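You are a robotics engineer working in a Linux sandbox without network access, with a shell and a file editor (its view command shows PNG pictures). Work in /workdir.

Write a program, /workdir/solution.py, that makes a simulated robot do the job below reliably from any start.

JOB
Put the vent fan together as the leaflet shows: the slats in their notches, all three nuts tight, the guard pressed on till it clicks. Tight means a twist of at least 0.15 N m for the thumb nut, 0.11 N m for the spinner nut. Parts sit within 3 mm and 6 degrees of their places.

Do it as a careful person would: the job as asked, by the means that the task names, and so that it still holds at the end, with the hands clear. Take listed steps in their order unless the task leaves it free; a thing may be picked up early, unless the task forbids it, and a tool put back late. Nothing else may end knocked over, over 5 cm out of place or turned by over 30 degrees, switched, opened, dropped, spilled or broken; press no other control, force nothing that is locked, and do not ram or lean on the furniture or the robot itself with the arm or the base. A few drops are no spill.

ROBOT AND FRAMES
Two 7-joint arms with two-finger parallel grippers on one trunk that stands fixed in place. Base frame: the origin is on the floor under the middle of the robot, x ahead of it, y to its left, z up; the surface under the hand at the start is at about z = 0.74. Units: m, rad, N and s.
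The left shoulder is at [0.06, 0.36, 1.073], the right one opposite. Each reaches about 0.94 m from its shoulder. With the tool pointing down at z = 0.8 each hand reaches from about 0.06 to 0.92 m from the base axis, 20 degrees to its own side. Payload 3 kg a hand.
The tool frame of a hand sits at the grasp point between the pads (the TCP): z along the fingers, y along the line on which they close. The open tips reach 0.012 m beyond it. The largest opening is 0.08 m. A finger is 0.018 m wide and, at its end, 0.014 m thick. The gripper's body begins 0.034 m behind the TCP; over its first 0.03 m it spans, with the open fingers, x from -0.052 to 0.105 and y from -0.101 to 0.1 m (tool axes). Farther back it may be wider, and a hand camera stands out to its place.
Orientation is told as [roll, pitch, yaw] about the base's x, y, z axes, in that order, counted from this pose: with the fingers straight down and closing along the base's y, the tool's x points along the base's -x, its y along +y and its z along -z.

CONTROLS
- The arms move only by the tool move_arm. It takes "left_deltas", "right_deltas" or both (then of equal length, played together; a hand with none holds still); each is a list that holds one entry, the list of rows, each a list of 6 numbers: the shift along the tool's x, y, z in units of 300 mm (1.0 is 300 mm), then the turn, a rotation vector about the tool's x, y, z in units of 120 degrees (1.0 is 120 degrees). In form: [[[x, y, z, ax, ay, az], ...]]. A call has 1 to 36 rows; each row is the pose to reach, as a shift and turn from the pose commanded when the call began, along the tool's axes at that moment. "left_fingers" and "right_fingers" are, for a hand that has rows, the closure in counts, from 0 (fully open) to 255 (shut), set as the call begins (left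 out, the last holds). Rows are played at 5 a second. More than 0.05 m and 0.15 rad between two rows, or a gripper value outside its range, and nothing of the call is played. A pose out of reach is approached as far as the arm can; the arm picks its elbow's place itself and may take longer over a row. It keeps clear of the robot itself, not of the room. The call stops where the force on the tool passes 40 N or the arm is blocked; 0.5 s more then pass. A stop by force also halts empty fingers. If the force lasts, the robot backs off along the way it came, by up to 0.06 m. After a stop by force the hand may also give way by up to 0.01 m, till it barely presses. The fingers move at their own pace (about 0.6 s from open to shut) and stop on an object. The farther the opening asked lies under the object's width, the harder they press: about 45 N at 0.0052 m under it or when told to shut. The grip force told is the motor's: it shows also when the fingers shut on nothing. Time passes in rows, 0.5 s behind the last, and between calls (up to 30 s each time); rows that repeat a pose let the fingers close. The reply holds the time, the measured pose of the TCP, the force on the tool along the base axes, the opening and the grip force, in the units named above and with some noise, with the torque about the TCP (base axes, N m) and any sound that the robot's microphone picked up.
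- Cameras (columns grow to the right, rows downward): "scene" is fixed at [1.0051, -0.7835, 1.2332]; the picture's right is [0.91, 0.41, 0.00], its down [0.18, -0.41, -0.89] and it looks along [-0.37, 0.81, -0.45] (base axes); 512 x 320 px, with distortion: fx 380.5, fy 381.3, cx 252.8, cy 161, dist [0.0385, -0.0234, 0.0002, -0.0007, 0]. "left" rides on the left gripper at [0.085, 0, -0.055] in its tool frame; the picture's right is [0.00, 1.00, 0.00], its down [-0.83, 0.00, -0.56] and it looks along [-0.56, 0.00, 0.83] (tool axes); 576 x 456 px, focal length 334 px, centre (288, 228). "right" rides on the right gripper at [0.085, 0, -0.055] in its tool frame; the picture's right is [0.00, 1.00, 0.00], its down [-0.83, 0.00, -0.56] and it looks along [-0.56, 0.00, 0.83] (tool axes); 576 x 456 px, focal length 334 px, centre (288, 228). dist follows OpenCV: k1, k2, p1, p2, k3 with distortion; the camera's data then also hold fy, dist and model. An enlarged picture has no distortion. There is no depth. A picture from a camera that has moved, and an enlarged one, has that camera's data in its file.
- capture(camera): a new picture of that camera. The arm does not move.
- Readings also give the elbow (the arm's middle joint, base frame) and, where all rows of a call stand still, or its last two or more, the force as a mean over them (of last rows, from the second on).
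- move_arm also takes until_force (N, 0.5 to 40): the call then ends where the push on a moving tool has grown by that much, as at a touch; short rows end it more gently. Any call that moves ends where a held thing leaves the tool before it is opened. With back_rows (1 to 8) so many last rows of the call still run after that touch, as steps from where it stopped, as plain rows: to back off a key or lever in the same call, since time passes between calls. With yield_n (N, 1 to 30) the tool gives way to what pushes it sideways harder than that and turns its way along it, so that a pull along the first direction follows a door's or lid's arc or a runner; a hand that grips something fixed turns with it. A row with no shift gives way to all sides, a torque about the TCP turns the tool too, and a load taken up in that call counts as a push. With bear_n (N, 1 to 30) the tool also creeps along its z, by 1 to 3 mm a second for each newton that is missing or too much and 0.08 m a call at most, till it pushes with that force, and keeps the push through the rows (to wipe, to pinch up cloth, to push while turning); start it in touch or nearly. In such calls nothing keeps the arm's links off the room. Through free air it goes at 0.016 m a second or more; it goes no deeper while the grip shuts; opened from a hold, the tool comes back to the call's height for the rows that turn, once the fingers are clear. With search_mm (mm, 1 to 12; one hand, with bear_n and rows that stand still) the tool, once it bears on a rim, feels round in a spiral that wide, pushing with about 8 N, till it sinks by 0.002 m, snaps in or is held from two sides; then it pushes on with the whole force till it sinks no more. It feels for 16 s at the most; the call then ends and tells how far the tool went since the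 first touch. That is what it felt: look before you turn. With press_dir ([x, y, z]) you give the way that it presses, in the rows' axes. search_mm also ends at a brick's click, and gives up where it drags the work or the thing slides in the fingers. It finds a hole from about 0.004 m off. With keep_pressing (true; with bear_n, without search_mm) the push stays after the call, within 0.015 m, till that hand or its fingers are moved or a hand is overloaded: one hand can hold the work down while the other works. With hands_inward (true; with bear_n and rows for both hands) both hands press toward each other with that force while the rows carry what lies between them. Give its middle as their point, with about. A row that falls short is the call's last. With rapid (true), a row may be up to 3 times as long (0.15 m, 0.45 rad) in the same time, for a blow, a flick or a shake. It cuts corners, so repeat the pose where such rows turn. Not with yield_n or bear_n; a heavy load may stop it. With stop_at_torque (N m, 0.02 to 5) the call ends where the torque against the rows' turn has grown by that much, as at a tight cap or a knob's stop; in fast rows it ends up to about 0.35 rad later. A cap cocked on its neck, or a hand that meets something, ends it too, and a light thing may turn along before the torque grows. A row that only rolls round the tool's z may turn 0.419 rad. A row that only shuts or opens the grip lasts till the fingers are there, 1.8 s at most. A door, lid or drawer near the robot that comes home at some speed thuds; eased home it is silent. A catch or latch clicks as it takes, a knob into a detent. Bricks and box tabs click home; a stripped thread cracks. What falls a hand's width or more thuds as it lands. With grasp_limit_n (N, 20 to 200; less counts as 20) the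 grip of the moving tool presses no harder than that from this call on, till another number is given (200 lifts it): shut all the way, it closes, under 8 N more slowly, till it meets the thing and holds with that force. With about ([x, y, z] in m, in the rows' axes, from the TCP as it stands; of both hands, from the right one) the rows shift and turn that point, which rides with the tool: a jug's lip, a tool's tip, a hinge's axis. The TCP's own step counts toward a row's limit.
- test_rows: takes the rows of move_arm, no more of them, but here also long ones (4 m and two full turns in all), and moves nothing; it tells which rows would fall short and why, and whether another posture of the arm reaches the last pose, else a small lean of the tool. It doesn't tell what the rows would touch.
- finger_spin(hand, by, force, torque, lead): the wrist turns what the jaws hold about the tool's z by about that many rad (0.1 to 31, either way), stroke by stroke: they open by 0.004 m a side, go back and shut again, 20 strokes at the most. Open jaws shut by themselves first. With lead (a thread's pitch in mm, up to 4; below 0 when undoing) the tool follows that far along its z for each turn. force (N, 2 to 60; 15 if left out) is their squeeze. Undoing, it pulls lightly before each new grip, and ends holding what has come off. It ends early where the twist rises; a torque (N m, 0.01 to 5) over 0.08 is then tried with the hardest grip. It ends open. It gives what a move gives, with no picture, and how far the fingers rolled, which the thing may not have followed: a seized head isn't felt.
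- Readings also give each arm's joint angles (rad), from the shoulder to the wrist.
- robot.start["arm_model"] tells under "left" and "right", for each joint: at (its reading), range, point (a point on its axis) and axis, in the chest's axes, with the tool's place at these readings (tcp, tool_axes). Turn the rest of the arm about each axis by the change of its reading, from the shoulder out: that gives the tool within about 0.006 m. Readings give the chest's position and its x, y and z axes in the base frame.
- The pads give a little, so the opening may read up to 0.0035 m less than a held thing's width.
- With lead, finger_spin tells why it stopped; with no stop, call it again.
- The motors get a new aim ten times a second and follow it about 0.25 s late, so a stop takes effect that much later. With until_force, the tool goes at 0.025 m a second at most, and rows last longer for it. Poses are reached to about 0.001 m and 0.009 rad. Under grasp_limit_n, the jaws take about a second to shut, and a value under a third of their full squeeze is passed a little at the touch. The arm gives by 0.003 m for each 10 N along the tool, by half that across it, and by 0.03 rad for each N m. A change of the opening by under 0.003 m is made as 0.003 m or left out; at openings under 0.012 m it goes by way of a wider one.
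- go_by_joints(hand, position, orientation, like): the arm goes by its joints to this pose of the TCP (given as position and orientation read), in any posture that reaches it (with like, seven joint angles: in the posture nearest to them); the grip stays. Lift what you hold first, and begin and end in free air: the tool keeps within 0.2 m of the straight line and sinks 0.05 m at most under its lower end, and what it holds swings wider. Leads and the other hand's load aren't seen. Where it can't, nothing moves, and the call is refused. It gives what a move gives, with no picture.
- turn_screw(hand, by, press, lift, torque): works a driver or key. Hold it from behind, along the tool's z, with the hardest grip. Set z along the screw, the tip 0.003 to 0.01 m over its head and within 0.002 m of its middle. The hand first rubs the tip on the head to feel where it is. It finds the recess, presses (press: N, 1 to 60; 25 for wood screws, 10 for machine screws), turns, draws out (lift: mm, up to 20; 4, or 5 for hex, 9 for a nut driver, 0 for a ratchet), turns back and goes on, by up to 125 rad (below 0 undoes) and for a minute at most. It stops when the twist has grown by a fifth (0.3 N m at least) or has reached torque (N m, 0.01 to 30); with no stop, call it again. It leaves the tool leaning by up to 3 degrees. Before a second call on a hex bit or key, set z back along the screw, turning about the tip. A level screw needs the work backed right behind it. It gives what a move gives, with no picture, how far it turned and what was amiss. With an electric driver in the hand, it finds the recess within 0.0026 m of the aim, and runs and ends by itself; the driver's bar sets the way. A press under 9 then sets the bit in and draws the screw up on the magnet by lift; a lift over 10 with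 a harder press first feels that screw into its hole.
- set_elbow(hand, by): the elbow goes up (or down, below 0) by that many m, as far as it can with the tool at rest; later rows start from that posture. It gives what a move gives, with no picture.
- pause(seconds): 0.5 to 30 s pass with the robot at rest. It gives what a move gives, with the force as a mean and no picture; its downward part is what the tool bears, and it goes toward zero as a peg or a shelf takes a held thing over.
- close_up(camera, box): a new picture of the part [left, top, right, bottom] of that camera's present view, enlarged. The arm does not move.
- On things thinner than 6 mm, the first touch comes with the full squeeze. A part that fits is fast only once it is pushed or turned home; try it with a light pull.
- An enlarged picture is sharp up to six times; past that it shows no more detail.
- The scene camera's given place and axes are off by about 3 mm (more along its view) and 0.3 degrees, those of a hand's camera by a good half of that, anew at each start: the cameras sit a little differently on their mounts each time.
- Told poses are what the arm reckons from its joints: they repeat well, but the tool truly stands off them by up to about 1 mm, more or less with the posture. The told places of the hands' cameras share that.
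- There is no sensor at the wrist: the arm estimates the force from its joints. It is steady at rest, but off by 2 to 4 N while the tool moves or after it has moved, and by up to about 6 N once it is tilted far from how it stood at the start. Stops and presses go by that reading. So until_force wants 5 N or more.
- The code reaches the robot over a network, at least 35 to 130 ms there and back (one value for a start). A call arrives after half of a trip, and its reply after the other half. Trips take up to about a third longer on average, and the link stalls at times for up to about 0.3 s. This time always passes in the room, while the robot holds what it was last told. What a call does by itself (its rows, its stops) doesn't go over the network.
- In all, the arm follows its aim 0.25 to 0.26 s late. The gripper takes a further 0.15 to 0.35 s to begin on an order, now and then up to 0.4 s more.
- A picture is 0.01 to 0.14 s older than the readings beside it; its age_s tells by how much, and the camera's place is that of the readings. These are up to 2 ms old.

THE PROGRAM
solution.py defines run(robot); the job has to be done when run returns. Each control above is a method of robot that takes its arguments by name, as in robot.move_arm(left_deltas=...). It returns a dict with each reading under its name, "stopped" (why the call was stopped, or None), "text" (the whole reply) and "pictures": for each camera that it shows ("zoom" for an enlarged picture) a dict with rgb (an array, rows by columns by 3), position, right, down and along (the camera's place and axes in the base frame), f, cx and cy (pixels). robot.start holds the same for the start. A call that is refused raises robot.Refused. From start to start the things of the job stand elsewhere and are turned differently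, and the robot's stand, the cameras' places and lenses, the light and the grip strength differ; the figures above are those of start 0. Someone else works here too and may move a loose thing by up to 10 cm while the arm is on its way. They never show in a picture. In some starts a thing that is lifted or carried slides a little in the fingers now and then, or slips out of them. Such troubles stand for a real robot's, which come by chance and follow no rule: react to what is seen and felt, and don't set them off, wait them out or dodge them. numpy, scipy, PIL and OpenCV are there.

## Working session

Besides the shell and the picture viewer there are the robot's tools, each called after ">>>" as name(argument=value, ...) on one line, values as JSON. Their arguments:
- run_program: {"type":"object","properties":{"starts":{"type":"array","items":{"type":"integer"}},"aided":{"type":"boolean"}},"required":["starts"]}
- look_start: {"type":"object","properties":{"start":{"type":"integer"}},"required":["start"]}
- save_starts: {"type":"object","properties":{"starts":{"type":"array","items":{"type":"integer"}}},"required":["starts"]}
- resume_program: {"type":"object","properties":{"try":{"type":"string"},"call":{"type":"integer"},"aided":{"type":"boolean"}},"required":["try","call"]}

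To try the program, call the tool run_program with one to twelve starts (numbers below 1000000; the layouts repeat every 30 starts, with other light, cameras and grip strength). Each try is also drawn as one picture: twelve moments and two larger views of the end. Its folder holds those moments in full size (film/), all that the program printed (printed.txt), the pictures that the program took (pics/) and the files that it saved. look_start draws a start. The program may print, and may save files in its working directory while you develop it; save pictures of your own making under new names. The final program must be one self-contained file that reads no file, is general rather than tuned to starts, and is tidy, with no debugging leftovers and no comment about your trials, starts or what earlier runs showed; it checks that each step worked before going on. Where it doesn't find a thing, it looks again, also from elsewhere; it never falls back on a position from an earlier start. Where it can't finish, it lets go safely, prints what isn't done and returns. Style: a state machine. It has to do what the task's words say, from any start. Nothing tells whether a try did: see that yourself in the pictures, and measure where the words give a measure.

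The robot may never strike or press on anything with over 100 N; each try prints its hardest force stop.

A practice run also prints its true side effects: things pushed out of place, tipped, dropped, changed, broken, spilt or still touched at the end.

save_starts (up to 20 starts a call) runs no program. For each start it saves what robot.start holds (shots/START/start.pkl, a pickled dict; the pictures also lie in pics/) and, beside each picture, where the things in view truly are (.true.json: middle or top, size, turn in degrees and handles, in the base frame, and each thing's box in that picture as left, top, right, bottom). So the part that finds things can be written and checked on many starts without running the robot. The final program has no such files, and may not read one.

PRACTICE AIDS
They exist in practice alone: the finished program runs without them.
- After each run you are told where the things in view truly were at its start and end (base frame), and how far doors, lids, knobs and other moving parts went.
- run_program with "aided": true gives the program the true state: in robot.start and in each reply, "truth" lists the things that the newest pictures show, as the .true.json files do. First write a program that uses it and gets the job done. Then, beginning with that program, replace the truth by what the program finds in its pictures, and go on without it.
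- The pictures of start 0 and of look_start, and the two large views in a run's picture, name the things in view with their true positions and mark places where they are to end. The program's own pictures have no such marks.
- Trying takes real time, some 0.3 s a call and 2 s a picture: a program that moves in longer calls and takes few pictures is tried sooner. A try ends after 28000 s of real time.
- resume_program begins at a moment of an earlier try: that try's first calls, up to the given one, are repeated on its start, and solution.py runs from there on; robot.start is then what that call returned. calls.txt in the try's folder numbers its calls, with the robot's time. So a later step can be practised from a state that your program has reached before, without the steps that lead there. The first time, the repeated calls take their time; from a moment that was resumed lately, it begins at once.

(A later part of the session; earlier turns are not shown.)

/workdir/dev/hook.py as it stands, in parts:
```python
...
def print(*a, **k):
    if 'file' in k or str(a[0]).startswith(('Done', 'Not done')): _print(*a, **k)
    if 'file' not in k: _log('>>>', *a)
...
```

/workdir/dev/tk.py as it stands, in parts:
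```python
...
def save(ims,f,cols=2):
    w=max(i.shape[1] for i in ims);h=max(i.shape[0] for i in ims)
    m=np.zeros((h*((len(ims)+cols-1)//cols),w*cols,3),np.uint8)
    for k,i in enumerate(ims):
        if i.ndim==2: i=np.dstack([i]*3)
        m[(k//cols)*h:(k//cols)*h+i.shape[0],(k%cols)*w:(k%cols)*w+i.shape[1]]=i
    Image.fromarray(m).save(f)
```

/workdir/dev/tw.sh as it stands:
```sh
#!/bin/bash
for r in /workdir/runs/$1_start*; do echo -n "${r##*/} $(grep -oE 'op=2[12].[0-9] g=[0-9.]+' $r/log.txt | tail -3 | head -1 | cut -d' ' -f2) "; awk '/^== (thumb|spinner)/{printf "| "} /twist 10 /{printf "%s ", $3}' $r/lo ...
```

>>> run_program(starts=[139,49,46,47,48,50,51,151,152,155])

```text
start 139: the program ran to its end; ended at 1064 s after 719 calls; force stops 0; side effects: none; picture: runs/046_start139/film.png
truly, at the start (base frame, m): louvre frame middle [0.735, 0.1, 0.755], turned 85.0 degrees; louvre slat middle [0.815, 0.254, 0.749], turned 179.0 degrees; louvre slat middle [0.816, 0.309, 0.749], turned 179.0 degrees; louvre slat middle [0.816, 0.364, 0.749], turned 179.0 degrees; louvre slat middle [0.817, 0.419, 0.749], turned 179.0 degrees; motor housing middle [0.686, -0.202, 0.78], turned 92.0 degrees; fan wheel middle [0.669, 0.407, 0.755], turned 89.0 degrees; thumb nut middle [0.821, -0.272, 0.752], turned 92.0 degrees; thumb nut middle [0.819, -0.202, 0.752], turned 92.0 degrees; spinner nut middle [0.816, -0.127, 0.753], turned 92.0 degrees; finger guard middle [0.667, 0.279, 0.765], turned 89.0 degrees; fan leaflet middle [0.461, 0.085, 0.873], turned 91.0 degrees; slat tray middle [0.748, 0.338, 0.747], turned 89.0 degrees
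truly, at the end (base frame, m): louvre frame middle [0.696, 0.061, 0.755], turned -146.0 degrees; louvre slat middle [0.674, 0.096, 0.751], turned -146.0 degrees; louvre slat middle [0.689, 0.073, 0.751], turned -146.0 degrees; louvre slat middle [0.705, 0.05, 0.751], turned -146.0 degrees; louvre slat middle [0.721, 0.026, 0.751], turned -146.0 degrees; motor housing middle [0.697, 0.062, 0.792], turned -146.0 degrees; fan wheel middle [0.697, 0.062, 0.807], turned 80.0 degrees; thumb nut middle [0.714, 0.153, 0.768], turned -157.0 degrees; thumb nut middle [0.679, -0.03, 0.768], turned 96.0 degrees; spinner nut middle [0.697, 0.062, 0.827], turned 166.0 degrees; finger guard middle [0.697, 0.062, 0.835], turned 89.0 degrees; slat tray middle [0.748, 0.338, 0.747], turned 89.0 degrees; fan housing tray middle [0.734, -0.2, 0.747], turned 92.0 degrees; fan leaflet middle [0.461, 0.085, 0.873], turned 91.0 degrees
Done.

start 49: the program ran to its end; ended at 1131 s after 776 calls; force stops 0; side effects: none; picture: runs/046_start49/film.png
truly, at the start (base frame, m): louvre frame middle [0.735, 0.1, 0.755], turned 85.0 degrees; louvre slat middle [0.815, 0.254, 0.749], turned 179.0 degrees; louvre slat middle [0.816, 0.309, 0.749], turned 179.0 degrees; louvre slat middle [0.816, 0.364, 0.749], turned 179.0 degrees; louvre slat middle [0.817, 0.419, 0.749], turned 179.0 degrees; motor housing middle [0.686, -0.202, 0.78], turned 92.0 degrees; fan wheel middle [0.669, 0.407, 0.755], turned 89.0 degrees; thumb nut middle [0.821, -0.272, 0.752], turned 92.0 degrees; thumb nut middle [0.819, -0.202, 0.752], turned 92.0 degrees; spinner nut middle [0.816, -0.127, 0.753], turned 92.0 degrees; finger guard middle [0.667, 0.279, 0.765], turned 89.0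 degrees; fan leaflet middle [0.461, 0.085, 0.873], turned 91.0 degrees
truly, at the end (base frame, m): louvre frame middle [0.702, 0.061, 0.755], turned -152.0 degrees; louvre slat middle [0.683, 0.097, 0.751], turned -152.0 degrees; louvre slat middle [0.709, 0.048, 0.751], turned -152.0 degrees; louvre slat middle [0.696, 0.072, 0.751], turned -152.0 degrees; louvre slat middle [0.722, 0.023, 0.751], turned -152.0 degrees; motor housing middle [0.701, 0.061, 0.792], turned -152.0 degrees; fan wheel middle [0.701, 0.061, 0.807], turned 74.0 degrees; thumb nut middle [0.675, -0.029, 0.768], turned 19.0 degrees; thumb nut middle [0.73, 0.15, 0.768], turned -99.0 degrees; spinner nut middle [0.701, 0.061, 0.827], turned 157.0 degrees; finger guard middle [0.701, 0.061, 0.835], turned 89.0 degrees; slat tray middle [0.748, 0.338, 0.747], turned 89.0 degrees; fan housing tray middle [0.734, -0.2, 0.747], turned 92.0 degrees; fan leaflet middle [0.464, 0.084, 0.873], turned 91.0 degrees
Done.

start 46: the program ran to its end; ended at 1041 s after 721 calls; force stops 0; side effects: none; picture: runs/046_start46/film.png
truly, at the start (base frame, m): louvre frame middle [0.641, -0.066, 0.755], turned 95.0 degrees; louvre slat middle [0.718, 0.094, 0.749], turned 179.0 degrees; louvre slat middle [0.719, 0.149, 0.749], turned 179.0 degrees; louvre slat middle [0.721, 0.204, 0.749], turned 179.0 degrees; louvre slat middle [0.722, 0.259, 0.749], turned 179.0 degrees; motor housing middle [0.592, -0.345, 0.78], turned 90.0 degrees; fan wheel middle [0.574, 0.248, 0.755], turned 89.0 degrees; thumb nut middle [0.725, -0.42, 0.752], turned 90.0 degrees; thumb nut middle [0.725, -0.35, 0.752], turned 90.0 degrees; spinner nut middle [0.725, -0.275, 0.753], turned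 90.0 degrees; finger guard middle [0.571, 0.12, 0.765], turned 89.0 degrees; fan leaflet middle [0.374, -0.092, 0.873], turned 91.0 degrees; slat tray middle [0.652, 0.178, 0.747], turned 89.0 degrees; fan housing tray middle [0.64, -0.345, 0.747], turned 90.0 degrees
truly, at the end (base frame, m): louvre frame middle [0.609, -0.088, 0.755], turned -149.0 degrees; louvre slat middle [0.588, -0.052, 0.751], turned -149.0 degrees; louvre slat middle [0.602, -0.077, 0.751], turned -149.0 degrees; louvre slat middle [0.616, -0.101, 0.751], turned -149.0 degrees; louvre slat middle [0.631, -0.125, 0.751], turned -150.0 degrees; motor housing middle [0.609, -0.088, 0.792], turned -150.0 degrees; fan wheel middle [0.609, -0.087, 0.807], turned 69.0 degrees; thumb nut middle [0.586, -0.178, 0.768], turned 76.0 degrees; thumb nut middle [0.632, 0.002, 0.768], turned -96.0 degrees; spinner nut middle [0.609, -0.088, 0.827], turned 158.0 degrees; finger guard middle [0.609, -0.088, 0.835], turned 89.0 degrees; fan housing tray middle [0.64, -0.345, 0.747], turned 90.0 degrees; slat tray middle [0.652, 0.178, 0.747], turned 89.0 degrees; fan leaflet middle [0.374, -0.092, 0.873], turned 91.0 degrees
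Done.

start 47: the program ran to its end; ended at 1178 s after 795 calls; force stops 0; side effects: none; picture: runs/046_start47/film.png
truly, at the start (base frame, m): louvre frame middle [0.61, -0.08, 0.755], turned 90.0 degrees; louvre slat middle [0.658, 0.102, 0.749], turned 180.0 degrees; louvre slat middle [0.658, 0.157, 0.749], turned 180.0 degrees; louvre slat middle [0.658, 0.212, 0.749], turned 180.0 degrees; louvre slat middle [0.658, 0.267, 0.749], turned 180.0 degrees; motor housing middle [0.537, -0.35, 0.78], turned 92.0 degrees; fan wheel middle [0.51, 0.253, 0.755], turned 90.0 degrees; thumb nut middle [0.672, -0.421, 0.752], turned 92.0 degrees; thumb nut middle [0.67, -0.351, 0.752], turned 92.0 degrees; spinner nut middle [0.668, -0.276, 0.753], turned 92.0 degrees; finger guard middle [0.51, 0.125, 0.765], turned 90.0 degrees; slat tray middle [0.59, 0.185, 0.747], turned 90.0 degrees; fan housing tray middle [0.585, -0.349, 0.747], turned 92.0 degrees; fan leaflet middle [0.32, -0.08, 0.873], turned 90.0 degrees
truly, at the end (base frame, m): louvre frame middle [0.554, -0.089, 0.755], turned -146.0 degrees; louvre slat middle [0.53, -0.055, 0.751], turned -146.0 degrees; louvre slat middle [0.546, -0.078, 0.751], turned -146.0 degrees; louvre slat middle [0.561, -0.101, 0.751], turned -146.0 degrees; louvre slat middle [0.577, -0.125, 0.751], turned -146.0 degrees; motor housing middle [0.554, -0.088, 0.792], turned -146.0 degrees; fan wheel middle [0.554, -0.087, 0.807], turned 81.0 degrees; thumb nut middle [0.536, -0.18, 0.768], turned 82.0 degrees; thumb nut middle [0.572, 0.003, 0.768], turned -143.0 degrees; spinner nut middle [0.554, -0.088, 0.827], turned 168.0 degrees; finger guard middle [0.554, -0.088, 0.835], turned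 90.0 degrees; fan housing tray middle [0.585, -0.349, 0.747], turned 92.0 degrees; slat tray middle [0.59, 0.185, 0.747], turned 90.0 degrees; fan leaflet middle [0.32, -0.08, 0.873], turned 90.0 degrees
Done.

start 48: the program ran to its end; ended at 1041 s after 696 calls; force stops 0; side effects: none; picture: runs/046_start48/film.png
truly, at the start (base frame, m): louvre frame middle [0.687, -0.021, 0.755], turned 95.0 degrees; louvre slat middle [0.765, 0.142, 0.749], turned 176.0 degrees; louvre slat middle [0.768, 0.197, 0.749], turned 176.0 degrees; louvre slat middle [0.772, 0.252, 0.749], turned 176.0 degrees; louvre slat middle [0.776, 0.306, 0.749], turned 176.0 degrees; motor housing middle [0.638, -0.311, 0.78], turned 91.0 degrees; fan wheel middle [0.627, 0.302, 0.755], turned 86.0 degrees; thumb nut middle [0.773, -0.384, 0.752], turned 91.0 degrees; thumb nut middle [0.771, -0.314, 0.752], turned 91.0 degrees; spinner nut middle [0.77, -0.239, 0.753], turned 91.0 degrees; finger guard middle [0.619, 0.175, 0.765], turned 86.0 degrees; fan housing tray middle [0.686, -0.31, 0.747], turned 91.0 degrees; fan leaflet middle [0.425, -0.061, 0.873], turned 91.0 degrees; slat tray middle [0.703, 0.229, 0.747], turned 86.0 degrees
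truly, at the end (base frame, m): louvre frame middle [0.663, -0.046, 0.755], turned -151.0 degrees; louvre slat middle [0.642, -0.01, 0.751], turned -151.0 degrees; louvre slat middle [0.656, -0.035, 0.751], turned -152.0 degrees; louvre slat middle [0.669, -0.059, 0.751], turned -152.0 degrees; louvre slat middle [0.682, -0.084, 0.751], turned -152.0 degrees; motor housing middle [0.663, -0.046, 0.792], turned -151.0 degrees; fan wheel middle [0.664, -0.046, 0.807], turned 70.0 degrees; thumb nut middle [0.636, -0.135, 0.768], turned 83.0 degrees; thumb nut middle [0.689, 0.044, 0.768], turned -85.0 degrees; spinner nut middle [0.663, -0.046, 0.827], turned 157.0 degrees; finger guard middle [0.663, -0.046, 0.835], turned 86.0 degrees; fan housing tray middle [0.686, -0.31, 0.747], turned 91.0 degrees; slat tray middle [0.703, 0.229, 0.747], turned 86.0 degrees; fan leaflet middle [0.425, -0.061, 0.873], turned 91.0 degrees
Done.

start 50: the program ran to its end; ended at 1040 s after 720 calls; force stops 0; side effects: none; picture: runs/046_start50/film.png
truly, at the start (base frame, m): louvre frame middle [0.637, -0.078, 0.755], turned 87.0 degrees; louvre slat middle [0.777, 0.109, 0.749], turned -178.0 degrees; louvre slat middle [0.775, 0.164, 0.749], turned -178.0 degrees; louvre slat middle [0.772, 0.219, 0.749], turned -178.0 degrees; louvre slat middle [0.77, 0.274, 0.749], turned -178.0 degrees; motor housing middle [0.634, -0.351, 0.78], turned 90.0 degrees; fan wheel middle [0.623, 0.253, 0.755], turned 92.0 degrees; thumb nut middle [0.768, -0.425, 0.752], turned 90.0 degrees; thumb nut middle [0.767, -0.355, 0.752], turned 90.0 degrees; spinner nut middle [0.767, -0.28, 0.753], turned 90.0 degrees; finger guard middle [0.628, 0.125, 0.765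], turned 92.0 degrees; fan leaflet middle [0.414, -0.061, 0.873], turned 92.0 degrees; fan housing tray middle [0.682, -0.351, 0.747], turned 90.0 degrees; slat tray middle [0.706, 0.189, 0.747], turned 92.0 degrees
truly, at the end (base frame, m): louvre frame middle [0.65, -0.088, 0.755], turned -147.0 degrees; louvre slat middle [0.627, -0.053, 0.751], turned -147.0 degrees; louvre slat middle [0.643, -0.077, 0.751], turned -147.0 degrees; louvre slat middle [0.673, -0.124, 0.751], turned -147.0 degrees; louvre slat middle [0.658, -0.1, 0.751], turned -147.0 degrees; motor housing middle [0.65, -0.087, 0.792], turned -147.0 degrees; fan wheel middle [0.65, -0.087, 0.807], turned 83.0 degrees; thumb nut middle [0.631, -0.179, 0.768], turned 87.0 degrees; thumb nut middle [0.67, 0.003, 0.768], turned -99.0 degrees; spinner nut middle [0.65, -0.087, 0.827], turned 158.0 degrees; finger guard middle [0.65, -0.087, 0.835], turned 93.0 degrees; fan housing tray middle [0.682, -0.351, 0.747], turned 90.0 degrees; slat tray middle [0.706, 0.189, 0.747], turned 92.0 degrees; fan leaflet middle [0.414, -0.061, 0.873], turned 92.0 degrees
Done.

start 51: the program ran to its end; ended at 1062 s after 733 calls; force stops 0; side effects: none; picture: runs/046_start51/film.png
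truly, at the start (base frame, m): louvre frame middle [0.57, -0.063, 0.755], turned 99.0 degrees; louvre slat middle [0.672, 0.113, 0.749], turned -176.0 degrees; louvre slat middle [0.668, 0.168, 0.749], turned -176.0 degrees; louvre slat middle [0.664, 0.223, 0.749], turned -176.0 degrees; louvre slat middle [0.661, 0.277, 0.749], turned -176.0 degrees; motor housing middle [0.542, -0.345, 0.78], turned 90.0 degrees; fan wheel middle [0.514, 0.253, 0.755], turned 94.0 degrees; thumb nut middle [0.675, -0.42, 0.752], turned 90.0 degrees; thumb nut middle [0.675, -0.35, 0.752], turned 90.0 degrees; spinner nut middle [0.675, -0.275, 0.753], turned 90.0 degrees; finger guard middle [0.523, 0.125, 0.765], turned 94.0 degrees; slat tray middle [0.598, 0.191, 0.747], turned 94.0 degrees; fan housing tray middle [0.59, -0.345, 0.747], turned 90.0 degrees; fan leaflet middle [0.321, -0.039, 0.873], turned 89.0 degrees
truly, at the end (base frame, m): louvre frame middle [0.553, -0.085, 0.755], turned -146.0 degrees; louvre slat middle [0.529, -0.052, 0.751], turned -146.0 degrees; louvre slat middle [0.545, -0.075, 0.751], turned -146.0 degrees; louvre slat middle [0.576, -0.122, 0.751], turned -146.0 degrees; motor housing middle [0.553, -0.085, 0.792], turned -146.0 degrees; fan wheel middle [0.553, -0.085, 0.807], turned 86.0 degrees; thumb nut middle [0.535, -0.177, 0.768], turned 83.0 degrees; thumb nut middle [0.57, 0.006, 0.768], turned -98.0 degrees; spinner nut middle [0.553, -0.085, 0.827], turned 158.0 degrees; finger guard middle [0.553, -0.085, 0.835], turned 94.0 degrees; fan housing tray middle [0.59, -0.345, 0.747], turned 90.0 degrees; slat tray middle [0.598, 0.191, 0.747], turned 94.0 degrees; fan leaflet middle [0.321, -0.039, 0.873], turned 89.0 degrees
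Done.

start 151: the program ran to its end; ended at 1015 s after 717 calls; force stops 0; side effects: none; picture: runs/046_start151/film.png
truly, at the start (base frame, m): louvre frame middle [0.667, 0.037, 0.755], turned 96.0 degrees; louvre slat middle [0.758, 0.202, 0.749], turned 180.0 degrees; louvre slat middle [0.758, 0.257, 0.749], turned 180.0 degrees; louvre slat middle [0.758, 0.312, 0.749], turned 180.0 degrees; louvre slat middle [0.758, 0.367, 0.749], turned 180.0 degrees; motor housing middle [0.642, -0.245, 0.78], turned 90.0 degrees; fan wheel middle [0.61, 0.353, 0.755], turned 90.0 degrees; thumb nut middle [0.775, -0.32, 0.752], turned 90.0 degrees; thumb nut middle [0.775, -0.25, 0.752], turned 90.0 degrees; spinner nut middle [0.775, -0.175, 0.753], turned 90.0 degrees; finger guard middle [0.61, 0.225, 0.765], turned 90.0 degrees; fan leaflet middle [0.428, 0.026, 0.873], turned 90.0 degrees; fan housing tray middle [0.69, -0.245, 0.747], turned 90.0 degrees; slat tray middle [0.69, 0.285, 0.747], turned 90.0 degrees
truly, at the end (base frame, m): louvre frame middle [0.662, 0.014, 0.755], turned -153.0 degrees; louvre slat middle [0.643, 0.051, 0.751], turned -153.0 degrees; louvre slat middle [0.655, 0.026, 0.751], turned -153.0 degrees; louvre slat middle [0.668, 0.0, 0.751], turned -153.0 degrees; louvre slat middle [0.68, -0.024, 0.751], turned -153.0 degrees; motor housing middle [0.662, 0.013, 0.792], turned -153.0 degrees; fan wheel middle [0.663, 0.014, 0.807], turned 74.0 degrees; thumb nut middle [0.632, -0.075, 0.768], turned 76.0 degrees; thumb nut middle [0.691, 0.102, 0.768], turned -105.0 degrees; spinner nut middle [0.662, 0.013, 0.827], turned 152.0 degrees; finger guard middle [0.662, 0.013, 0.835], turned 90.0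 degrees; slat tray middle [0.69, 0.285, 0.747], turned 90.0 degrees; fan housing tray middle [0.69, -0.245, 0.747], turned 90.0 degrees
Done.

start 152: the program ran to its end; ended at 1033 s after 717 calls; force stops 0; side effects: none; picture: runs/046_start152/film.png
truly, at the start (base frame, m): louvre frame middle [0.61, 0.02, 0.755], turned 90.0 degrees; louvre slat middle [0.657, 0.194, 0.749], turned 175.0 degrees; louvre slat middle [0.661, 0.249, 0.749], turned 175.0 degrees; louvre slat middle [0.666, 0.304, 0.749], turned 175.0 degrees; louvre slat middle [0.67, 0.359, 0.749], turned 175.0 degrees; motor housing middle [0.542, -0.245, 0.78], turned 90.0 degrees; fan wheel middle [0.522, 0.357, 0.755], turned 85.0 degrees; thumb nut middle [0.675, -0.32, 0.752], turned 90.0 degrees; thumb nut middle [0.675, -0.25, 0.752], turned 90.0 degrees; spinner nut middle [0.675, -0.175, 0.753], turned 90.0 degrees; finger guard middle [0.511, 0.229, 0.765], turned 85.0 degrees; slat tray middle [0.596, 0.282, 0.747], turned 85.0 degrees; fan housing tray middle [0.59, -0.245, 0.747], turned 90.0 degrees; fan leaflet middle [0.309, -0.007, 0.873], turned 90.0 degrees
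truly, at the end (base frame, m): louvre frame middle [0.541, 0.017, 0.755], turned -144.0 degrees; louvre slat middle [0.516, 0.05, 0.751], turned -144.0 degrees; louvre slat middle [0.533, 0.028, 0.751], turned -144.0 degrees; louvre slat middle [0.549, 0.005, 0.751], turned -144.0 degrees; louvre slat middle [0.566, -0.017, 0.751], turned -144.0 degrees; motor housing middle [0.542, 0.017, 0.792], turned -144.0 degrees; fan wheel middle [0.542, 0.017, 0.807], turned 77.0 degrees; thumb nut middle [0.527, -0.075, 0.768], turned 87.0 degrees; thumb nut middle [0.555, 0.109, 0.768], turned -97.0 degrees; spinner nut middle [0.542, 0.017, 0.827], turned 161.0 degrees; finger guard middle [0.542, 0.017, 0.835], turned 85.0 degrees; slat tray middle [0.596, 0.282, 0.747], turned 85.0 degrees; fan housing tray middle [0.59, -0.245, 0.747], turned 90.0 degrees
Done.

start 155: the program ran to its end; ended at 1082 s after 699 calls; force stops 0; side effects: none; picture: runs/046_start155/film.png
truly, at the start (base frame, m): louvre frame middle [0.646, 0.097, 0.755], turned 94.0 degrees; louvre slat middle [0.733, 0.261, 0.749], turned -176.0 degrees; louvre slat middle [0.729, 0.316, 0.749], turned -176.0 degrees; louvre slat middle [0.725, 0.371, 0.749], turned -176.0 degrees; louvre slat middle [0.721, 0.425, 0.749], turned -176.0 degrees; motor housing middle [0.582, -0.199, 0.78], turned 90.0 degrees; fan wheel middle [0.575, 0.4, 0.755], turned 94.0 degrees; thumb nut middle [0.716, -0.274, 0.752], turned 90.0 degrees; thumb nut middle [0.715, -0.204, 0.752], turned 90.0 degrees; spinner nut middle [0.715, -0.129, 0.753], turned 90.0 degrees; finger guard middle [0.584, 0.273, 0.765], turned 94.0 degrees; fan housing tray middle [0.63, -0.199, 0.747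], turned 90.0 degrees; fan leaflet middle [0.374, 0.038, 0.873], turned 90.0 degrees; slat tray middle [0.66, 0.338, 0.747], turned 94.0 degrees
truly, at the end (base frame, m): louvre frame middle [0.605, 0.061, 0.755], turned -147.0 degrees; louvre slat middle [0.583, 0.096, 0.751], turned -147.0 degrees; louvre slat middle [0.598, 0.072, 0.751], turned -147.0 degrees; louvre slat middle [0.614, 0.05, 0.751], turned -147.0 degrees; louvre slat middle [0.628, 0.025, 0.751], turned -147.0 degrees; motor housing middle [0.605, 0.062, 0.792], turned -148.0 degrees; fan wheel middle [0.605, 0.061, 0.807], turned 83.0 degrees; thumb nut middle [0.585, -0.03, 0.768], turned 77.0 degrees; thumb nut middle [0.625, 0.152, 0.768], turned -103.0 degrees; spinner nut middle [0.605, 0.062, 0.827], turned 159.0 degrees; finger guard middle [0.605, 0.062, 0.835], turned 94.0 degrees; slat tray middle [0.66, 0.338, 0.747], turned 94.0 degrees; fan housing tray middle [0.63, -0.199, 0.747], turned 90.0 degrees
Done.
```

```bash
cd /workdir; cp -r src src_v7; python dev/dig.py 046 | cut -c1-220 | head -70; dev/tw.sh 046 | cut -c1-200 | head -40; python dev/margins.py 046 | head -40
```

```text
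046_start46 slats: slat has slid in fingers | Done.
046_start47 slats: slat has slid in fingers | recover: left arm was stopped: held thing left tool | housing: housing has slid in fingers | Done.
046_start48 Done.
046_start49 slats: met work x6 | slats: slat has moved | Done.
046_start50 slats: slat has moved | Done.
046_start51 Done.
046_start139 thumb_nut: thumb nut has moved | Done.
046_start151 Done.
046_start152 Done.
046_start155 Done.
046_start139 g=32.0 | | 0.09 0.21 0.09 0.37 0.33 | | -0.06 0.13 0.35 0.12 0.27 | 0.12 0.18 0.17 
046_start151 g=32.3 | -0.05 0.14 0.11 0.24 0.22 0.33 | | 0.11 0.18 0.16 0.06 0.33 0.31 | 0.06 0.14 0.25 0.20 
046_start152 g=37.8 | -0.10 -0.09 0.08 0.38 0.19 0.21 0.11 0.27 | | 0.13 0.22 0.36 0.33 | 0.07 0.20 0.22 
046_start155 g=44.0 | -0.05 -0.06 -0.13 -0.06 0.08 0.15 0.13 0.32 0.37 | | 0.13 0.07 0.06 0.22 0.39 0.47 | 0.06 0.14 0.26 0.35 
046_start46 g=39.4 | -0.06 0.12 0.23 0.26 | | 0.06 0.09 0.11 0.25 0.35 | 0.05 0.14 0.14 0.21 0.35 
046_start47 g=38.9 | -0.09 -0.06 0.33 0.12 0.24 | | 0.08 -0.08 0.21 0.14 0.10 0.28 0.34 | 0.08 0.11 0.18 0.27 
046_start48 g=37.1 | 0.23 0.15 0.41 | | 0.07 0.06 0.17 0.25 0.30 | 0.05 0.14 0.13 0.19 0.19 
046_start49 g=36.2 | -0.09 -0.05 0.06 0.29 0.37 | | 0.05 0.07 0.11 0.10 0.22 0.36 0.23 | 0.09 0.12 0.14 0.22 0.22 
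046_start50 g=35.6 | -0.07 0.14 0.15 0.20 0.12 0.34 0.25 | | 0.12 0.25 0.19 0.32 | 0.08 0.12 0.20 0.28 
046_start51 g=32.2 | 0.12 0.16 0.20 0.11 0.22 0.35 0.17 0.06 0.39 | | 0.07 0.17 0.25 0.17 0.14 0.30 | 0.12 0.16 0.20 0.08 0.27 
BASE far                     n= 10   0   0   0   0   0   0   0   0   0   0   0  10
BASE held guard              n= 10   0   0   0   0   0   0   0   0   0   0   0  10
BASE high block              n= 20   0   0   0   0   0   0   0   0   2   1   6  11
BASE high finish             n= 10   0   0   0   0   0   2   0   0   0   1   1   6
BASE high guard              n= 10   0   0   0   0   0   0   0   0   0   0   2   8
BASE high housing            n= 10   0   0   0   0   0   0   0   0   0   1   1   8
BASE high spinner            n= 20   0   0   0   0   0   0   0   0   1   2   2  15
BASE high thumb_nut          n= 31   0   0   0   0   0   0   0   0   0   1   9  21
BASE high wheel              n= 20   0   0   0   0   0   0   0   0   0   0   7  13
CAPPED high                  n= 10   0   0   0   0   0   0   0   0   0   0   4   6
FRAME far                    n= 16   0   0   0   0   0   0   0   0   0   0   0  16
FRAME held                   n= 40   0   0   0   0   0   0   0   0   0   1   9  30
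FRAME high                   n=122   0   0   0   0   0   0   0   0   0   0   0 122
GUARD far                    n= 10   0   0   0   0   0   0   0   0   0   0  10   0
GUARD grip                   n= 10   0   0   0   0   0   0   0   0   0   1   9   0
GUARD held                   n= 10   0   0   0   0   0   0   0   0   5   5   0   0
GUARD near                   n= 10   0   0   0   0   0   0   0   0   0   3   7   0
HOLES high                   n= 11   0   0   0   0   0   1   1   2   0   0   0   7
HOUSING far                  n= 11   0   0   0   0   0   0   0   0   0   1   1   9
HOUSING grip                 n= 11   0   0   0   0   0   0   1   0   1   1   3   5
HOUSING held housing         n= 11   0   0   0   0   0   0   0   0   0   0   2   9
HOUSING held spinner         n= 10   0   0   0   0   0   0   0   1   0   1   4   4
HOUSING held wheel           n= 10   0   0   0   0   0   1   0   0   1   2   6   0
HOUSING high housing         n= 10   0   0   0   0   0   0   0   0   0   0   0  10
HOUSING near                 n= 11   0   0   0   0   0   0   0   0   0   0   0  11
NUT far                      n= 21   0   0   0   0   0   0   0   0   0   1   2  18
NUT grip                     n= 20   0   0   0   0   0   0   0   0   1   4   6   9
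NUT held thumb_nut           n= 40   0   0   0   0   0   0   0   0   0   0   3  37
NUT high block               n= 20   0   0   0   0   0   0   0   0   0   0   0  20
NUT high thumb_nut           n= 21   8  13   0   0   0   0   0   0   0   0   0   0
NUT near                     n= 21   0   0   0   1   0   0   0   0   0   0   5  15
PADS high                    n= 20   0   0   0   0   0   0   0   0   0   0   0  20
SLAT far                     n= 45   0   0   0   0   0   0   0   0   0   1   5  39
SLAT grip                    n= 42   0   0   0   0   0   0   0   1   7   7  12  15
SLAT held                    n= 42   0   0   0   0   0   0   0   0   0   5  11  26
SLAT high                    n=260   6  20  29  23  19  14   1   0   0   0   4 144
SLAT near                    n= 45   2   0   0   0   0   0   1  10   5   6  10  11
SPINNER far                  n= 10   0   0   0   0   0   0   0   0   0   1   6   3
SPINNER grip                 n= 10   0   0   0   0   0   0   0   0   0   1   0   9
SPINNER held spinner         n= 10   0   0   0   0   0   0   0   0   0   0   0  10
```

```bash
cd /workdir && sed -n '40,135p' runs/046_start49/log.txt | cut -c1-210 | grep -v PIC; sed -n '44,60p' runs/046_start139/log.txt | cut -c1-210
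```

```text
   find FRAME v=3 [733.9 100.7 740.0 0.0 0.0 -5.1 q=0.98] [736.2 125.2 740.0 -0.0 0.0 -5.2 q=0.66]
   find FRAME v=6 [739.1 102.7 740.1 0.0 -0.0 -5.1 q=0.96]
== slats
#11 move_a R t=11.2 n=8  p=[596.4, -420.5, 1029.6] o=[0.0, -0.1, 0.0] F=[-0.7, 0.7, 1.1] Tz=0.08 j=[-0.393, 0.021, 0.281] w=26 op=80.0 g=0.1 
#12 move_a L t=13.5 n=9  p=[683.6, 100.3, 979.4] o=[0.0, 0.1, 0.0] F=[2.1, -1.9, -0.2] Tz=-0.12 j=[0.134, 0.49, 0.307] w=28 op=80.0 g=0.0 
   fit FRAME v=[7] 735.1 100.7 739.9 0.0 0.0 -5.0 q=1.00 moved=[ 1.2  0.1 -0. ]
== slide_frame
#14 move_a L t=17.7 n=16 {'left_fingers': 147} p=[803.6, 93.9, 821.2] o=[-0.1, -0.1, -95.2] F=[-0.5, 0.7, -0.2] Tz=0.01 j=[0.129, 1.196, 0.435] w=33 op=33.9 g=0.2 
   fit FRAME v=[8] 735.0 100.6 740.2 0.0 0.0 -5.0 q=0.99 moved=[-0.1 -0.2  0.2]
#16 move_a L t=18.8 n=2  p=[803.9, 93.9, 816.5] o=[0.0, -0.1, -95.2] F=[-2.0, 0.3, -0.6] Tz=0.04 j=[0.131, 1.204, 0.433] w=36 op=33.9 g=0.1 
#17 move_a L t=22.7 n=17 {'until_force': 7} p=[805.3, 93.8, 764.2] o=[0.2, -0.1, -95.1] F=[-0.2, -1.7, -1.1] Tz=0.06 j=[0.159, 1.325, 0.41] w=41 op=33.9 g=0.0 ['the left forearm leant on something, up to 26 N']
>>> slats: the fingers met something at the work
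== recover
#18 move_a L t=24.9 n=8  p=[804.1, 94.2, 890.2] o=[0.0, -0.1, -95.2] F=[0.2, -1.4, -1.5] Tz=-0.1 j=[0.126, 1.089, 0.438] w=43 op=33.9 g=0.1 ['the left forearm leant on something, up to 21 N']
== slats
#19 move_a L t=28.2 n=14  p=[684.5, 100.0, 979.9] o=[0.1, -0.2, 0.1] F=[0.8, -0.1, -1.8] Tz=-0.13 j=[0.145, 0.49, 0.297] w=47 op=33.9 g=0.1 
   fit FRAME v=[9] 734.6 100.6 740.0 0.0 0.0 -5.1 q=1.00 moved=[-0.5  0.  -0.2]
== slide_frame
#21 move_a L t=32.4 n=16 {'left_fingers': 147} p=[803.3, 94.0, 820.5] o=[0.1, 0.2, -95.2] F=[0.0, -2.0, -2.3] Tz=-0.24 j=[0.133, 1.19, 0.426] w=54 op=33.9 g=0.0 
   fit FRAME v=[10] 735.2 100.7 739.9 0.0 0.0 -5.1 q=0.99 moved=[ 0.6  0.1 -0.1]
#23 move_a L t=33.4 n=2  p=[804.6, 94.2, 816.1] o=[0.1, 0.2, -95.2] F=[-0.5, -2.4, -1.6] Tz=-0.27 j=[0.138, 1.206, 0.422] w=58 op=33.9 g=0.0 
#24 move_a L t=37.4 n=17 {'until_force': 7} p=[805.5, 94.1, 764.7] o=[0.2, -0.1, -95.1] F=[2.3, -1.8, -1.1] Tz=-0.17 j=[0.162, 1.325, 0.403] w=67 op=33.9 g=0.1 ['the left forearm leant on something, up to 22 N'
>>> slats: the fingers met something at the work
== recover
#25 move_a L t=39.5 n=8  p=[804.2, 94.6, 889.9] o=[-0.1, -0.1, -95.2] F=[0.3, -0.7, -0.9] Tz=-0.17 j=[0.106, 1.1, 0.482] w=73 op=33.9 g=0.1 ['the left forearm leant on something, up to 22 N']
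== slats
#26 move_a L t=42.9 n=14  p=[685.2, 100.3, 980.6] o=[-0.1, -0.1, 0.1] F=[-1.4, -0.2, -0.8] Tz=-0.09 j=[0.147, 0.492, 0.293] w=77 op=33.9 g=0.0 
   fit FRAME v=[11] 734.4 100.8 739.8 0.0 0.0 -5.1 q=1.00 moved=[-0.7  0.1 -0. ]
== slide_frame
#28 move_a L t=47.0 n=16 {'left_fingers': 147} p=[803.3, 93.6, 820.6] o=[-0.2, 0.1, -94.9] F=[-0.4, -0.2, -0.5] Tz=-0.15 j=[0.126, 1.201, 0.447] w=82 op=33.9 g=0.1 
   fit FRAME v=[12] 735.2 100.6 740.2 0.0 0.0 -5.1 q=0.99 moved=[ 0.8 -0.2  0.4]
#30 move_a L t=48.1 n=2  p=[803.9, 93.9, 816.7] o=[-0.1, 0.1, -94.9] F=[0.8, -1.6, -0.5] Tz=-0.15 j=[0.127, 1.211, 0.445] w=85 op=33.9 g=0.1 
#31 move_a L t=52.0 n=17 {'until_force': 7} p=[805.7, 94.5, 764.7] o=[0.2, 0.1, -95.3] F=[0.3, -1.5, -2.3] Tz=-0.1 j=[0.155, 1.328, 0.421] w=90 op=33.9 g=0.1 ['the left forearm leant on something, up to 31 N', 
>>> slats: the fingers met something at the work
== recover
#32 move_a L t=54.2 n=8  p=[804.1, 94.7, 890.4] o=[-0.1, 0.1, -95.3] F=[1.4, -0.8, -1.1] Tz=-0.18 j=[0.12, 1.093, 0.45] w=94 op=33.9 g=0.1 ['the left forearm leant on something, up to 23 N', 'hardest press of b
== slats
#33 move_a L t=57.5 n=14  p=[685.2, 100.5, 979.6] o=[-0.2, -0.2, -0.1] F=[-0.3, -4.1, -2.1] Tz=0.01 j=[0.122, 0.494, 0.319] w=99 op=33.9 g=0.1 ['hardest press of base, trunk or arm so far: 31 N']
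   fit FRAME v=[13] 734.6 100.7 739.9 0.0 0.0 -5.1 q=0.99 moved=[-0.7  0.1 -0.3]
== slide_frame
#35 move_a L t=61.7 n=16 {'left_fingers': 147} p=[803.4, 94.6, 820.2] o=[-0.3, 0.1, -95.1] F=[1.1, -1.1, 0.4] Tz=-0.41 j=[0.126, 1.199, 0.442] w=106 op=33.9 g=0.0 ['hardest press of base, trunk or arm so far: 3
   fit FRAME v=[14] 735.0 100.5 739.9 0.0 0.0 -5.1 q=0.99 moved=[ 0.5 -0.2  0. ]
#37 move_a L t=62.7 n=2  p=[804.3, 94.0, 816.3] o=[-0.2, 0.1, -95.1] F=[0.1, -1.0, -0.6] Tz=-0.26 j=[0.131, 1.213, 0.44] w=110 op=33.9 g=0.0 ['hardest press of base, trunk or arm so far: 31 N']
#38 move_a L t=66.7 n=17 {'until_force': 7} p=[805.5, 94.1, 764.1] o=[0.3, 0.0, -95.0] F=[-0.4, -1.4, -1.1] Tz=-0.17 j=[0.157, 1.325, 0.415] w=118 op=33.9 g=0.0 ['the left forearm leant on something, up to 26 N
>>> slats: the fingers met something at the work
== recover
#39 move_a L t=68.8 n=8  p=[803.6, 94.5, 890.1] o=[0.1, 0.1, -95.0] F=[0.8, -3.2, -0.2] Tz=0.03 j=[0.096, 1.098, 0.499] w=122 op=33.9 g=0.1 ['the left forearm leant on something, up to 20 N', 'hardest press of 
== slats
#40 move_a L t=72.2 n=14  p=[684.5, 100.5, 979.9] o=[0.0, -0.3, 0.0] F=[0.3, -0.4, -1.1] Tz=-0.18 j=[0.127, 0.492, 0.316] w=124 op=33.9 g=0.0 ['hardest press of base, trunk or arm so far: 31 N']
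   fit FRAME v=[15] 734.7 100.8 739.9 0.0 0.0 -5.1 q=1.00 moved=[-0.4  0.3 -0. ]
== slide_frame
#42 move_a L t=76.3 n=16 {'left_fingers': 147} p=[803.3, 94.8, 820.2] o=[0.1, -0.2, -95.2] F=[-1.7, -0.9, -2.1] Tz=-0.04 j=[0.108, 1.196, 0.468] w=130 op=33.9 g=0.1 ['hardest press of base, trunk or arm so far:
   fit FRAME v=[16] 735.1 100.8 739.9 0.0 -0.0 -5.0 q=0.99 moved=[ 0.4 -0.   0.1]
#44 move_a L t=77.4 n=2  p=[804.0, 94.6, 815.5] o=[0.2, -0.2, -95.2] F=[-1.1, -1.4, -2.0] Tz=-0.14 j=[0.112, 1.208, 0.466] w=133 op=33.9 g=0.0 ['hardest press of base, trunk or arm so far: 31 N']
#45 move_a L t=81.3 n=17 {'until_force': 7} p=[805.7, 95.7, 764.3] o=[0.3, 0.1, -95.0] F=[0.2, -1.6, 0.1] Tz=-0.12 j=[0.147, 1.328, 0.436] w=140 op=33.9 g=0.1 ['the left forearm leant on something, up to 24 N',
>>> slats: the fingers met something at the work
== recover
#46 move_a L t=83.5 n=8  p=[804.2, 94.5, 890.4] o=[0.0, 0.1, -95.1] F=[0.1, -1.1, -1.1] Tz=-0.11 j=[0.113, 1.096, 0.466] w=143 op=33.9 g=0.1 ['the left forearm leant on something, up to 24 N', 'hardest press of
== slats
#47 move_a L t=86.8 n=14  p=[685.0, 100.3, 979.9] o=[0.3, 0.0, 0.2] F=[1.0, 0.2, -0.8] Tz=-0.11 j=[0.124, 0.496, 0.321] w=147 op=33.9 g=0.1 ['hardest press of base, trunk or arm so far: 31 N']
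   fit FRAME v=[17] 734.9 100.5 739.9 0.0 0.0 -5.1 q=1.00 moved=[-0.2 -0.3 -0.1]
== slide_frame
#49 move_a L t=91.0 n=16 {'left_fingers': 147} p=[804.2, 94.1, 820.0] o=[0.1, 0.0, -95.1] F=[-0.8, -0.9, -1.3] Tz=-0.02 j=[0.126, 1.201, 0.443] w=152 op=33.9 g=0.1 ['hardest press of base, trunk or arm so far: 
   fit FRAME v=[18] 735.2 100.8 739.8 0.0 -0.0 -5.1 q=0.99 moved=[ 0.4  0.3 -0.1]
#51 move_a L t=92.0 n=2  p=[803.9, 93.9, 816.5] o=[0.1, 0.0, -95.1] F=[0.3, -1.0, -1.2] Tz=0.0 j=[0.126, 1.206, 0.442] w=156 op=33.9 g=0.1 ['hardest press of base, trunk or arm so far: 31 N']
#52 move_a L t=96.0 n=17 {'until_force': 7} p=[805.8, 94.4, 763.8] o=[0.3, 0.0, -95.0] F=[-0.5, -2.3, -1.3] Tz=0.03 j=[0.155, 1.326, 0.417] w=160 op=33.9 g=0.1 ['the left forearm leant on something, up to 23 N'
>>> slats: the fingers met something at the work
== recover
#53 move_a L t=98.1 n=8  p=[804.0, 94.8, 890.1] o=[0.1, 0.0, -95.1] F=[1.4, -0.9, -1.9] Tz=-0.16 j=[0.096, 1.1, 0.497] w=163 op=33.9 g=0.0 ['the left forearm leant on something, up to 22 N', 'hardest press of b
== slats
#54 move_a L t=101.5 n=14  p=[685.4, 100.6, 980.9] o=[0.0, 0.0, 0.2] F=[-0.2, -2.0, -1.6] Tz=-0.17 j=[0.099, 0.499, 0.349] w=168 op=33.9 g=0.0 ['hardest press of base, trunk or arm so far: 31 N']
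   fit FRAME v=[19] 734.6 100.5 739.8 0.0 -0.0 -5.1 q=1.00 moved=[-0.7 -0.3 -0. ]
== slide_frame
#56 move_a L t=105.6 n=16 {'left_fingers': 147} p=[803.3, 94.3, 820.9] o=[0.1, 0.0, -95.1] F=[0.7, -0.5, 0.7] Tz=-0.02 j=[0.113, 1.196, 0.463] w=173 op=33.9 g=0.1 ['hardest press of base, trunk or arm so far: 3
   fit FRAME v=[20] 734.9 100.5 740.0 0.0 -0.0 -5.1 q=0.99 moved=[ 0.3 -0.   0.2]
#58 move_a L t=106.7 n=2  p=[803.9, 93.9, 815.6] o=[0.1, 0.0, -95.1] F=[-0.8, -0.9, 1.0] Tz=0.08 j=[0.119, 1.211, 0.459] w=176 op=33.9 g=0.0 ['hardest press of base, trunk or arm so far: 31 N']
#59 move_a L t=110.6 n=17 {'until_force': 7} p=[805.1, 94.6, 763.2] o=[0.4, 0.0, -95.1] F=[0.5, -0.7, 0.3] Tz=-0.17 j=[0.147, 1.325, 0.435] w=181 op=33.9 g=0.1 ['the left forearm leant on something, up to 17 N'
#60 move_a L t=111.7 n=1 {'left_fingers': 255} p=[806.0, 95.4, 765.0] o=[0.0, 0.1, -95.0] F=[-0.4, -0.8, -1.3] Tz=-0.09 j=[0.152, 1.337, 0.435] w=183 op=20.9 g=36.7 ['the left forearm leant on something, up to 
#61 move_a L t=115.3 n=15  p=[747.6, 16.1, 763.5] o=[0.2, -0.1, -134.8] F=[1.5, -1.9, 3.9] Tz=0.02 j=[0.138, 1.234, 0.564] w=192 op=20.9 g=36.1 ['the left forearm leant on something, up to 33 N', 'hardest press
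#62 move_a L t=116.8 n=1 {'left_fingers': 147} p=[747.2, 15.9, 763.4] o=[0.2, -0.2, -134.8] F=[0.1, -2.7, -0.9] Tz=-0.01 j=[0.138, 1.232, 0.564] w=196 op=33.9 g=0.2 ['hardest press of base, trunk or arm so far:
== slats
#11 move_a R t=11.5 n=8  p=[594.5, -420.6, 1029.3] o=[0.0, 0.1, 0.0] F=[-1.0, 0.9, 0.0] Tz=0.19 j=[-0.403, 0.017, 0.291] w=32 op=79.9 g=0.1 
#12 move_a L t=13.9 n=9  p=[684.9, 101.1, 979.4] o=[0.0, 0.1, 0.0] F=[1.7, 0.1, 1.5] Tz=-0.05 j=[0.18, 0.489, 0.251] w=35 op=79.9 g=0.0 
#13 PIC 7 {'camera': 'left'}
   fit FRAME v=[7] 735.0 100.6 739.9 -0.0 0.0 -4.8 q=1.00 moved=[ 0.4  0.1 -0. ]
== slide_frame
#14 move_a L t=18.1 n=16 {'left_fingers': 147} p=[803.8, 95.3, 821.0] o=[-0.1, 0.0, -95.0] F=[0.7, -0.1, 0.4] Tz=0.02 j=[0.145, 1.187, 0.396] w=43 op=34.0 g=0.1 
#15 PIC 8 {'camera': 'left'}
   fit FRAME v=[8] 735.0 100.3 740.5 -0.0 0.0 -4.8 q=0.99 moved=[ 0.  -0.3  0.5]
#16 move_a L t=19.2 n=2  p=[804.3, 94.0, 817.1] o=[-0.1, 0.0, -95.0] F=[0.1, 1.2, 2.4] Tz=0.01 j=[0.15, 1.201, 0.394] w=46 op=34.0 g=0.1 
#17 move_a L t=23.2 n=17 {'until_force': 7} p=[804.6, 94.2, 762.6] o=[0.0, 0.0, -95.0] F=[-0.8, 0.4, 1.4] Tz=0.08 j=[0.175, 1.319, 0.374] w=56 op=34.0 g=0.1 ['the left forearm leant on something, up to 17 N']
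#18 move_a L t=24.4 n=1 {'left_fingers': 255} p=[805.3, 94.5, 763.5] o=[0.2, 0.0, -95.0] F=[0.0, 0.2, 0.9] Tz=0.04 j=[0.175, 1.319, 0.374] w=59 op=21.1 g=32.0 ['the left forearm leant on something, up to 16 N']
#19 move_a L t=28.2 n=16  p=[745.9, 15.3, 763.0] o=[0.3, 0.2, -134.6] F=[1.4, 0.1, 6.2] Tz=0.0 j=[0.185, 1.201, 0.473] w=69 op=21.1 g=31.5 ['the left forearm leant on something, up to 15 N']
#20 move_a L t=30.1 n=1 {'left_fingers': 147} p=[745.6, 15.3, 762.9] o=[0.5, 0.2, -134.6] F=[0.5, -0.2, 2.0] Tz=-0.01 j=[0.182, 1.196, 0.473] w=72 op=34.0 g=0.0 
== slats
#21 move_a L t=34.9 n=21  p=[662.6, 56.6, 965.6] o=[0.1, -0.2, -21.3] F=[1.4, -1.8, 1.3] Tz=-0.04 j=[0.248, 0.496, 0.257] w=79 op=34.0 g=0.0 
#22 move_a L t=36.3 n=4  p=[647.1, 64.7, 980.0] o=[-0.1, 0.0, 0.1] F=[0.9, 0.2, 1.7] Tz=-0.03 j=[0.284, 0.424, 0.206] w=81 op=34.0 g=0.1 
```

```bash
cd /workdir && for f in runs/0*/log.txt; do n=$(grep -c "leant on\|rammed\|struck\|knocked" $f); [ $n -gt 0 ] && echo "$f $n $(grep -o "the [a-z ]* leant on [a-z ]*, up to [0-9]* N" $f | sort -t' ' -k9 -n | tail -1)"; done; echo; cat runs/0[34]*/log.txt | grep -o "\['[^]]*\]$\|\[\"[^]]*\]$" | sed 's/[0-9.]\+/#/g' | cut -c1-130 | sort | uniq -c | sort -rn | head -30
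```

```text
runs/036_start19/log.txt 3 the left forearm leant on something, up to 19 N
runs/044_start128/log.txt 5 the right forearm leant on something, up to 60 N
runs/045_start139/log.txt 3 the left forearm leant on something, up to 21 N
runs/046_start139/log.txt 3 the left forearm leant on something, up to 17 N
runs/046_start49/log.txt 15 the left forearm leant on something, up to 34 N

    919 ['hardest press of base, trunk or arm so far: # N']
    394 ["stopped in row # (left hand): the force on the tool changed by as much as was asked; the commanded pose now lies on the row's li
    204 ["stopped in row # (right hand): the force on the tool changed by as much as was asked; the commanded pose now lies on the row's l
     49 ['heard: snap']
     13 ['the left forearm leant on something, up to # N']
     11 ['the left forearm leant on something, up to # N', 'hardest press of base, trunk or arm so far: # N']
      5 ['stopped in row # (left hand): the force on the tool passed its limit at # N (the readings are from after the stop); the commande
      4 ['hardest press of base, trunk or arm so far: # N', "stopped in row # (right hand): the force on the tool changed by as much as wa
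      3 ['the right forearm leant on something, up to # N', 'hardest press of base, trunk or arm so far: # N', 'stopped in row # (right ha
      3 ['stopped in row # (left hand): the held thing left the tool; the commanded pose is now the measured one']
      3 ['hardest press of base, trunk or arm so far: # N', "stopped in row # (left hand): the force on the tool changed by as much as was
      2 ['the right forearm leant on something, up to # N', 'hardest press of base, trunk or arm so far: # N']
      2 ['stopped in row # (right hand): the held thing left the tool; the commanded pose is now the measured one']
      2 ['stopped in row # (right hand): the force on the tool passed its limit at # N (the readings are from after the stop); the command
      1 ['heard: snap', 'hardest press of base, trunk or arm so far: # N']
      1 ["stopped"]
```

```bash
cd /workdir && ls runs/046_start49/film; python - <<'E'
from PIL import Image
import glob
f=sorted(glob.glob('runs/046_start49/film/*.png'))
ims=[Image.open(x) for x in f[1:3]]
print([i.size for i in ims])
W=Image.new('RGB',(1024,1280))
for k,i in enumerate(ims): W.paste(i.resize((1024,640),Image.BICUBIC),(0,640*k))
W.save('pics/f49.png')
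E
```

```text
00_0s.png
01_37s.png
02_83s.png
03_129s.png
04_185s.png
05_258s.png
06_402s.png
07_552s.png
08_686s.png
09_802s.png
10_991s.png
11_1131s.png
[(640, 400), (640, 400)]
```

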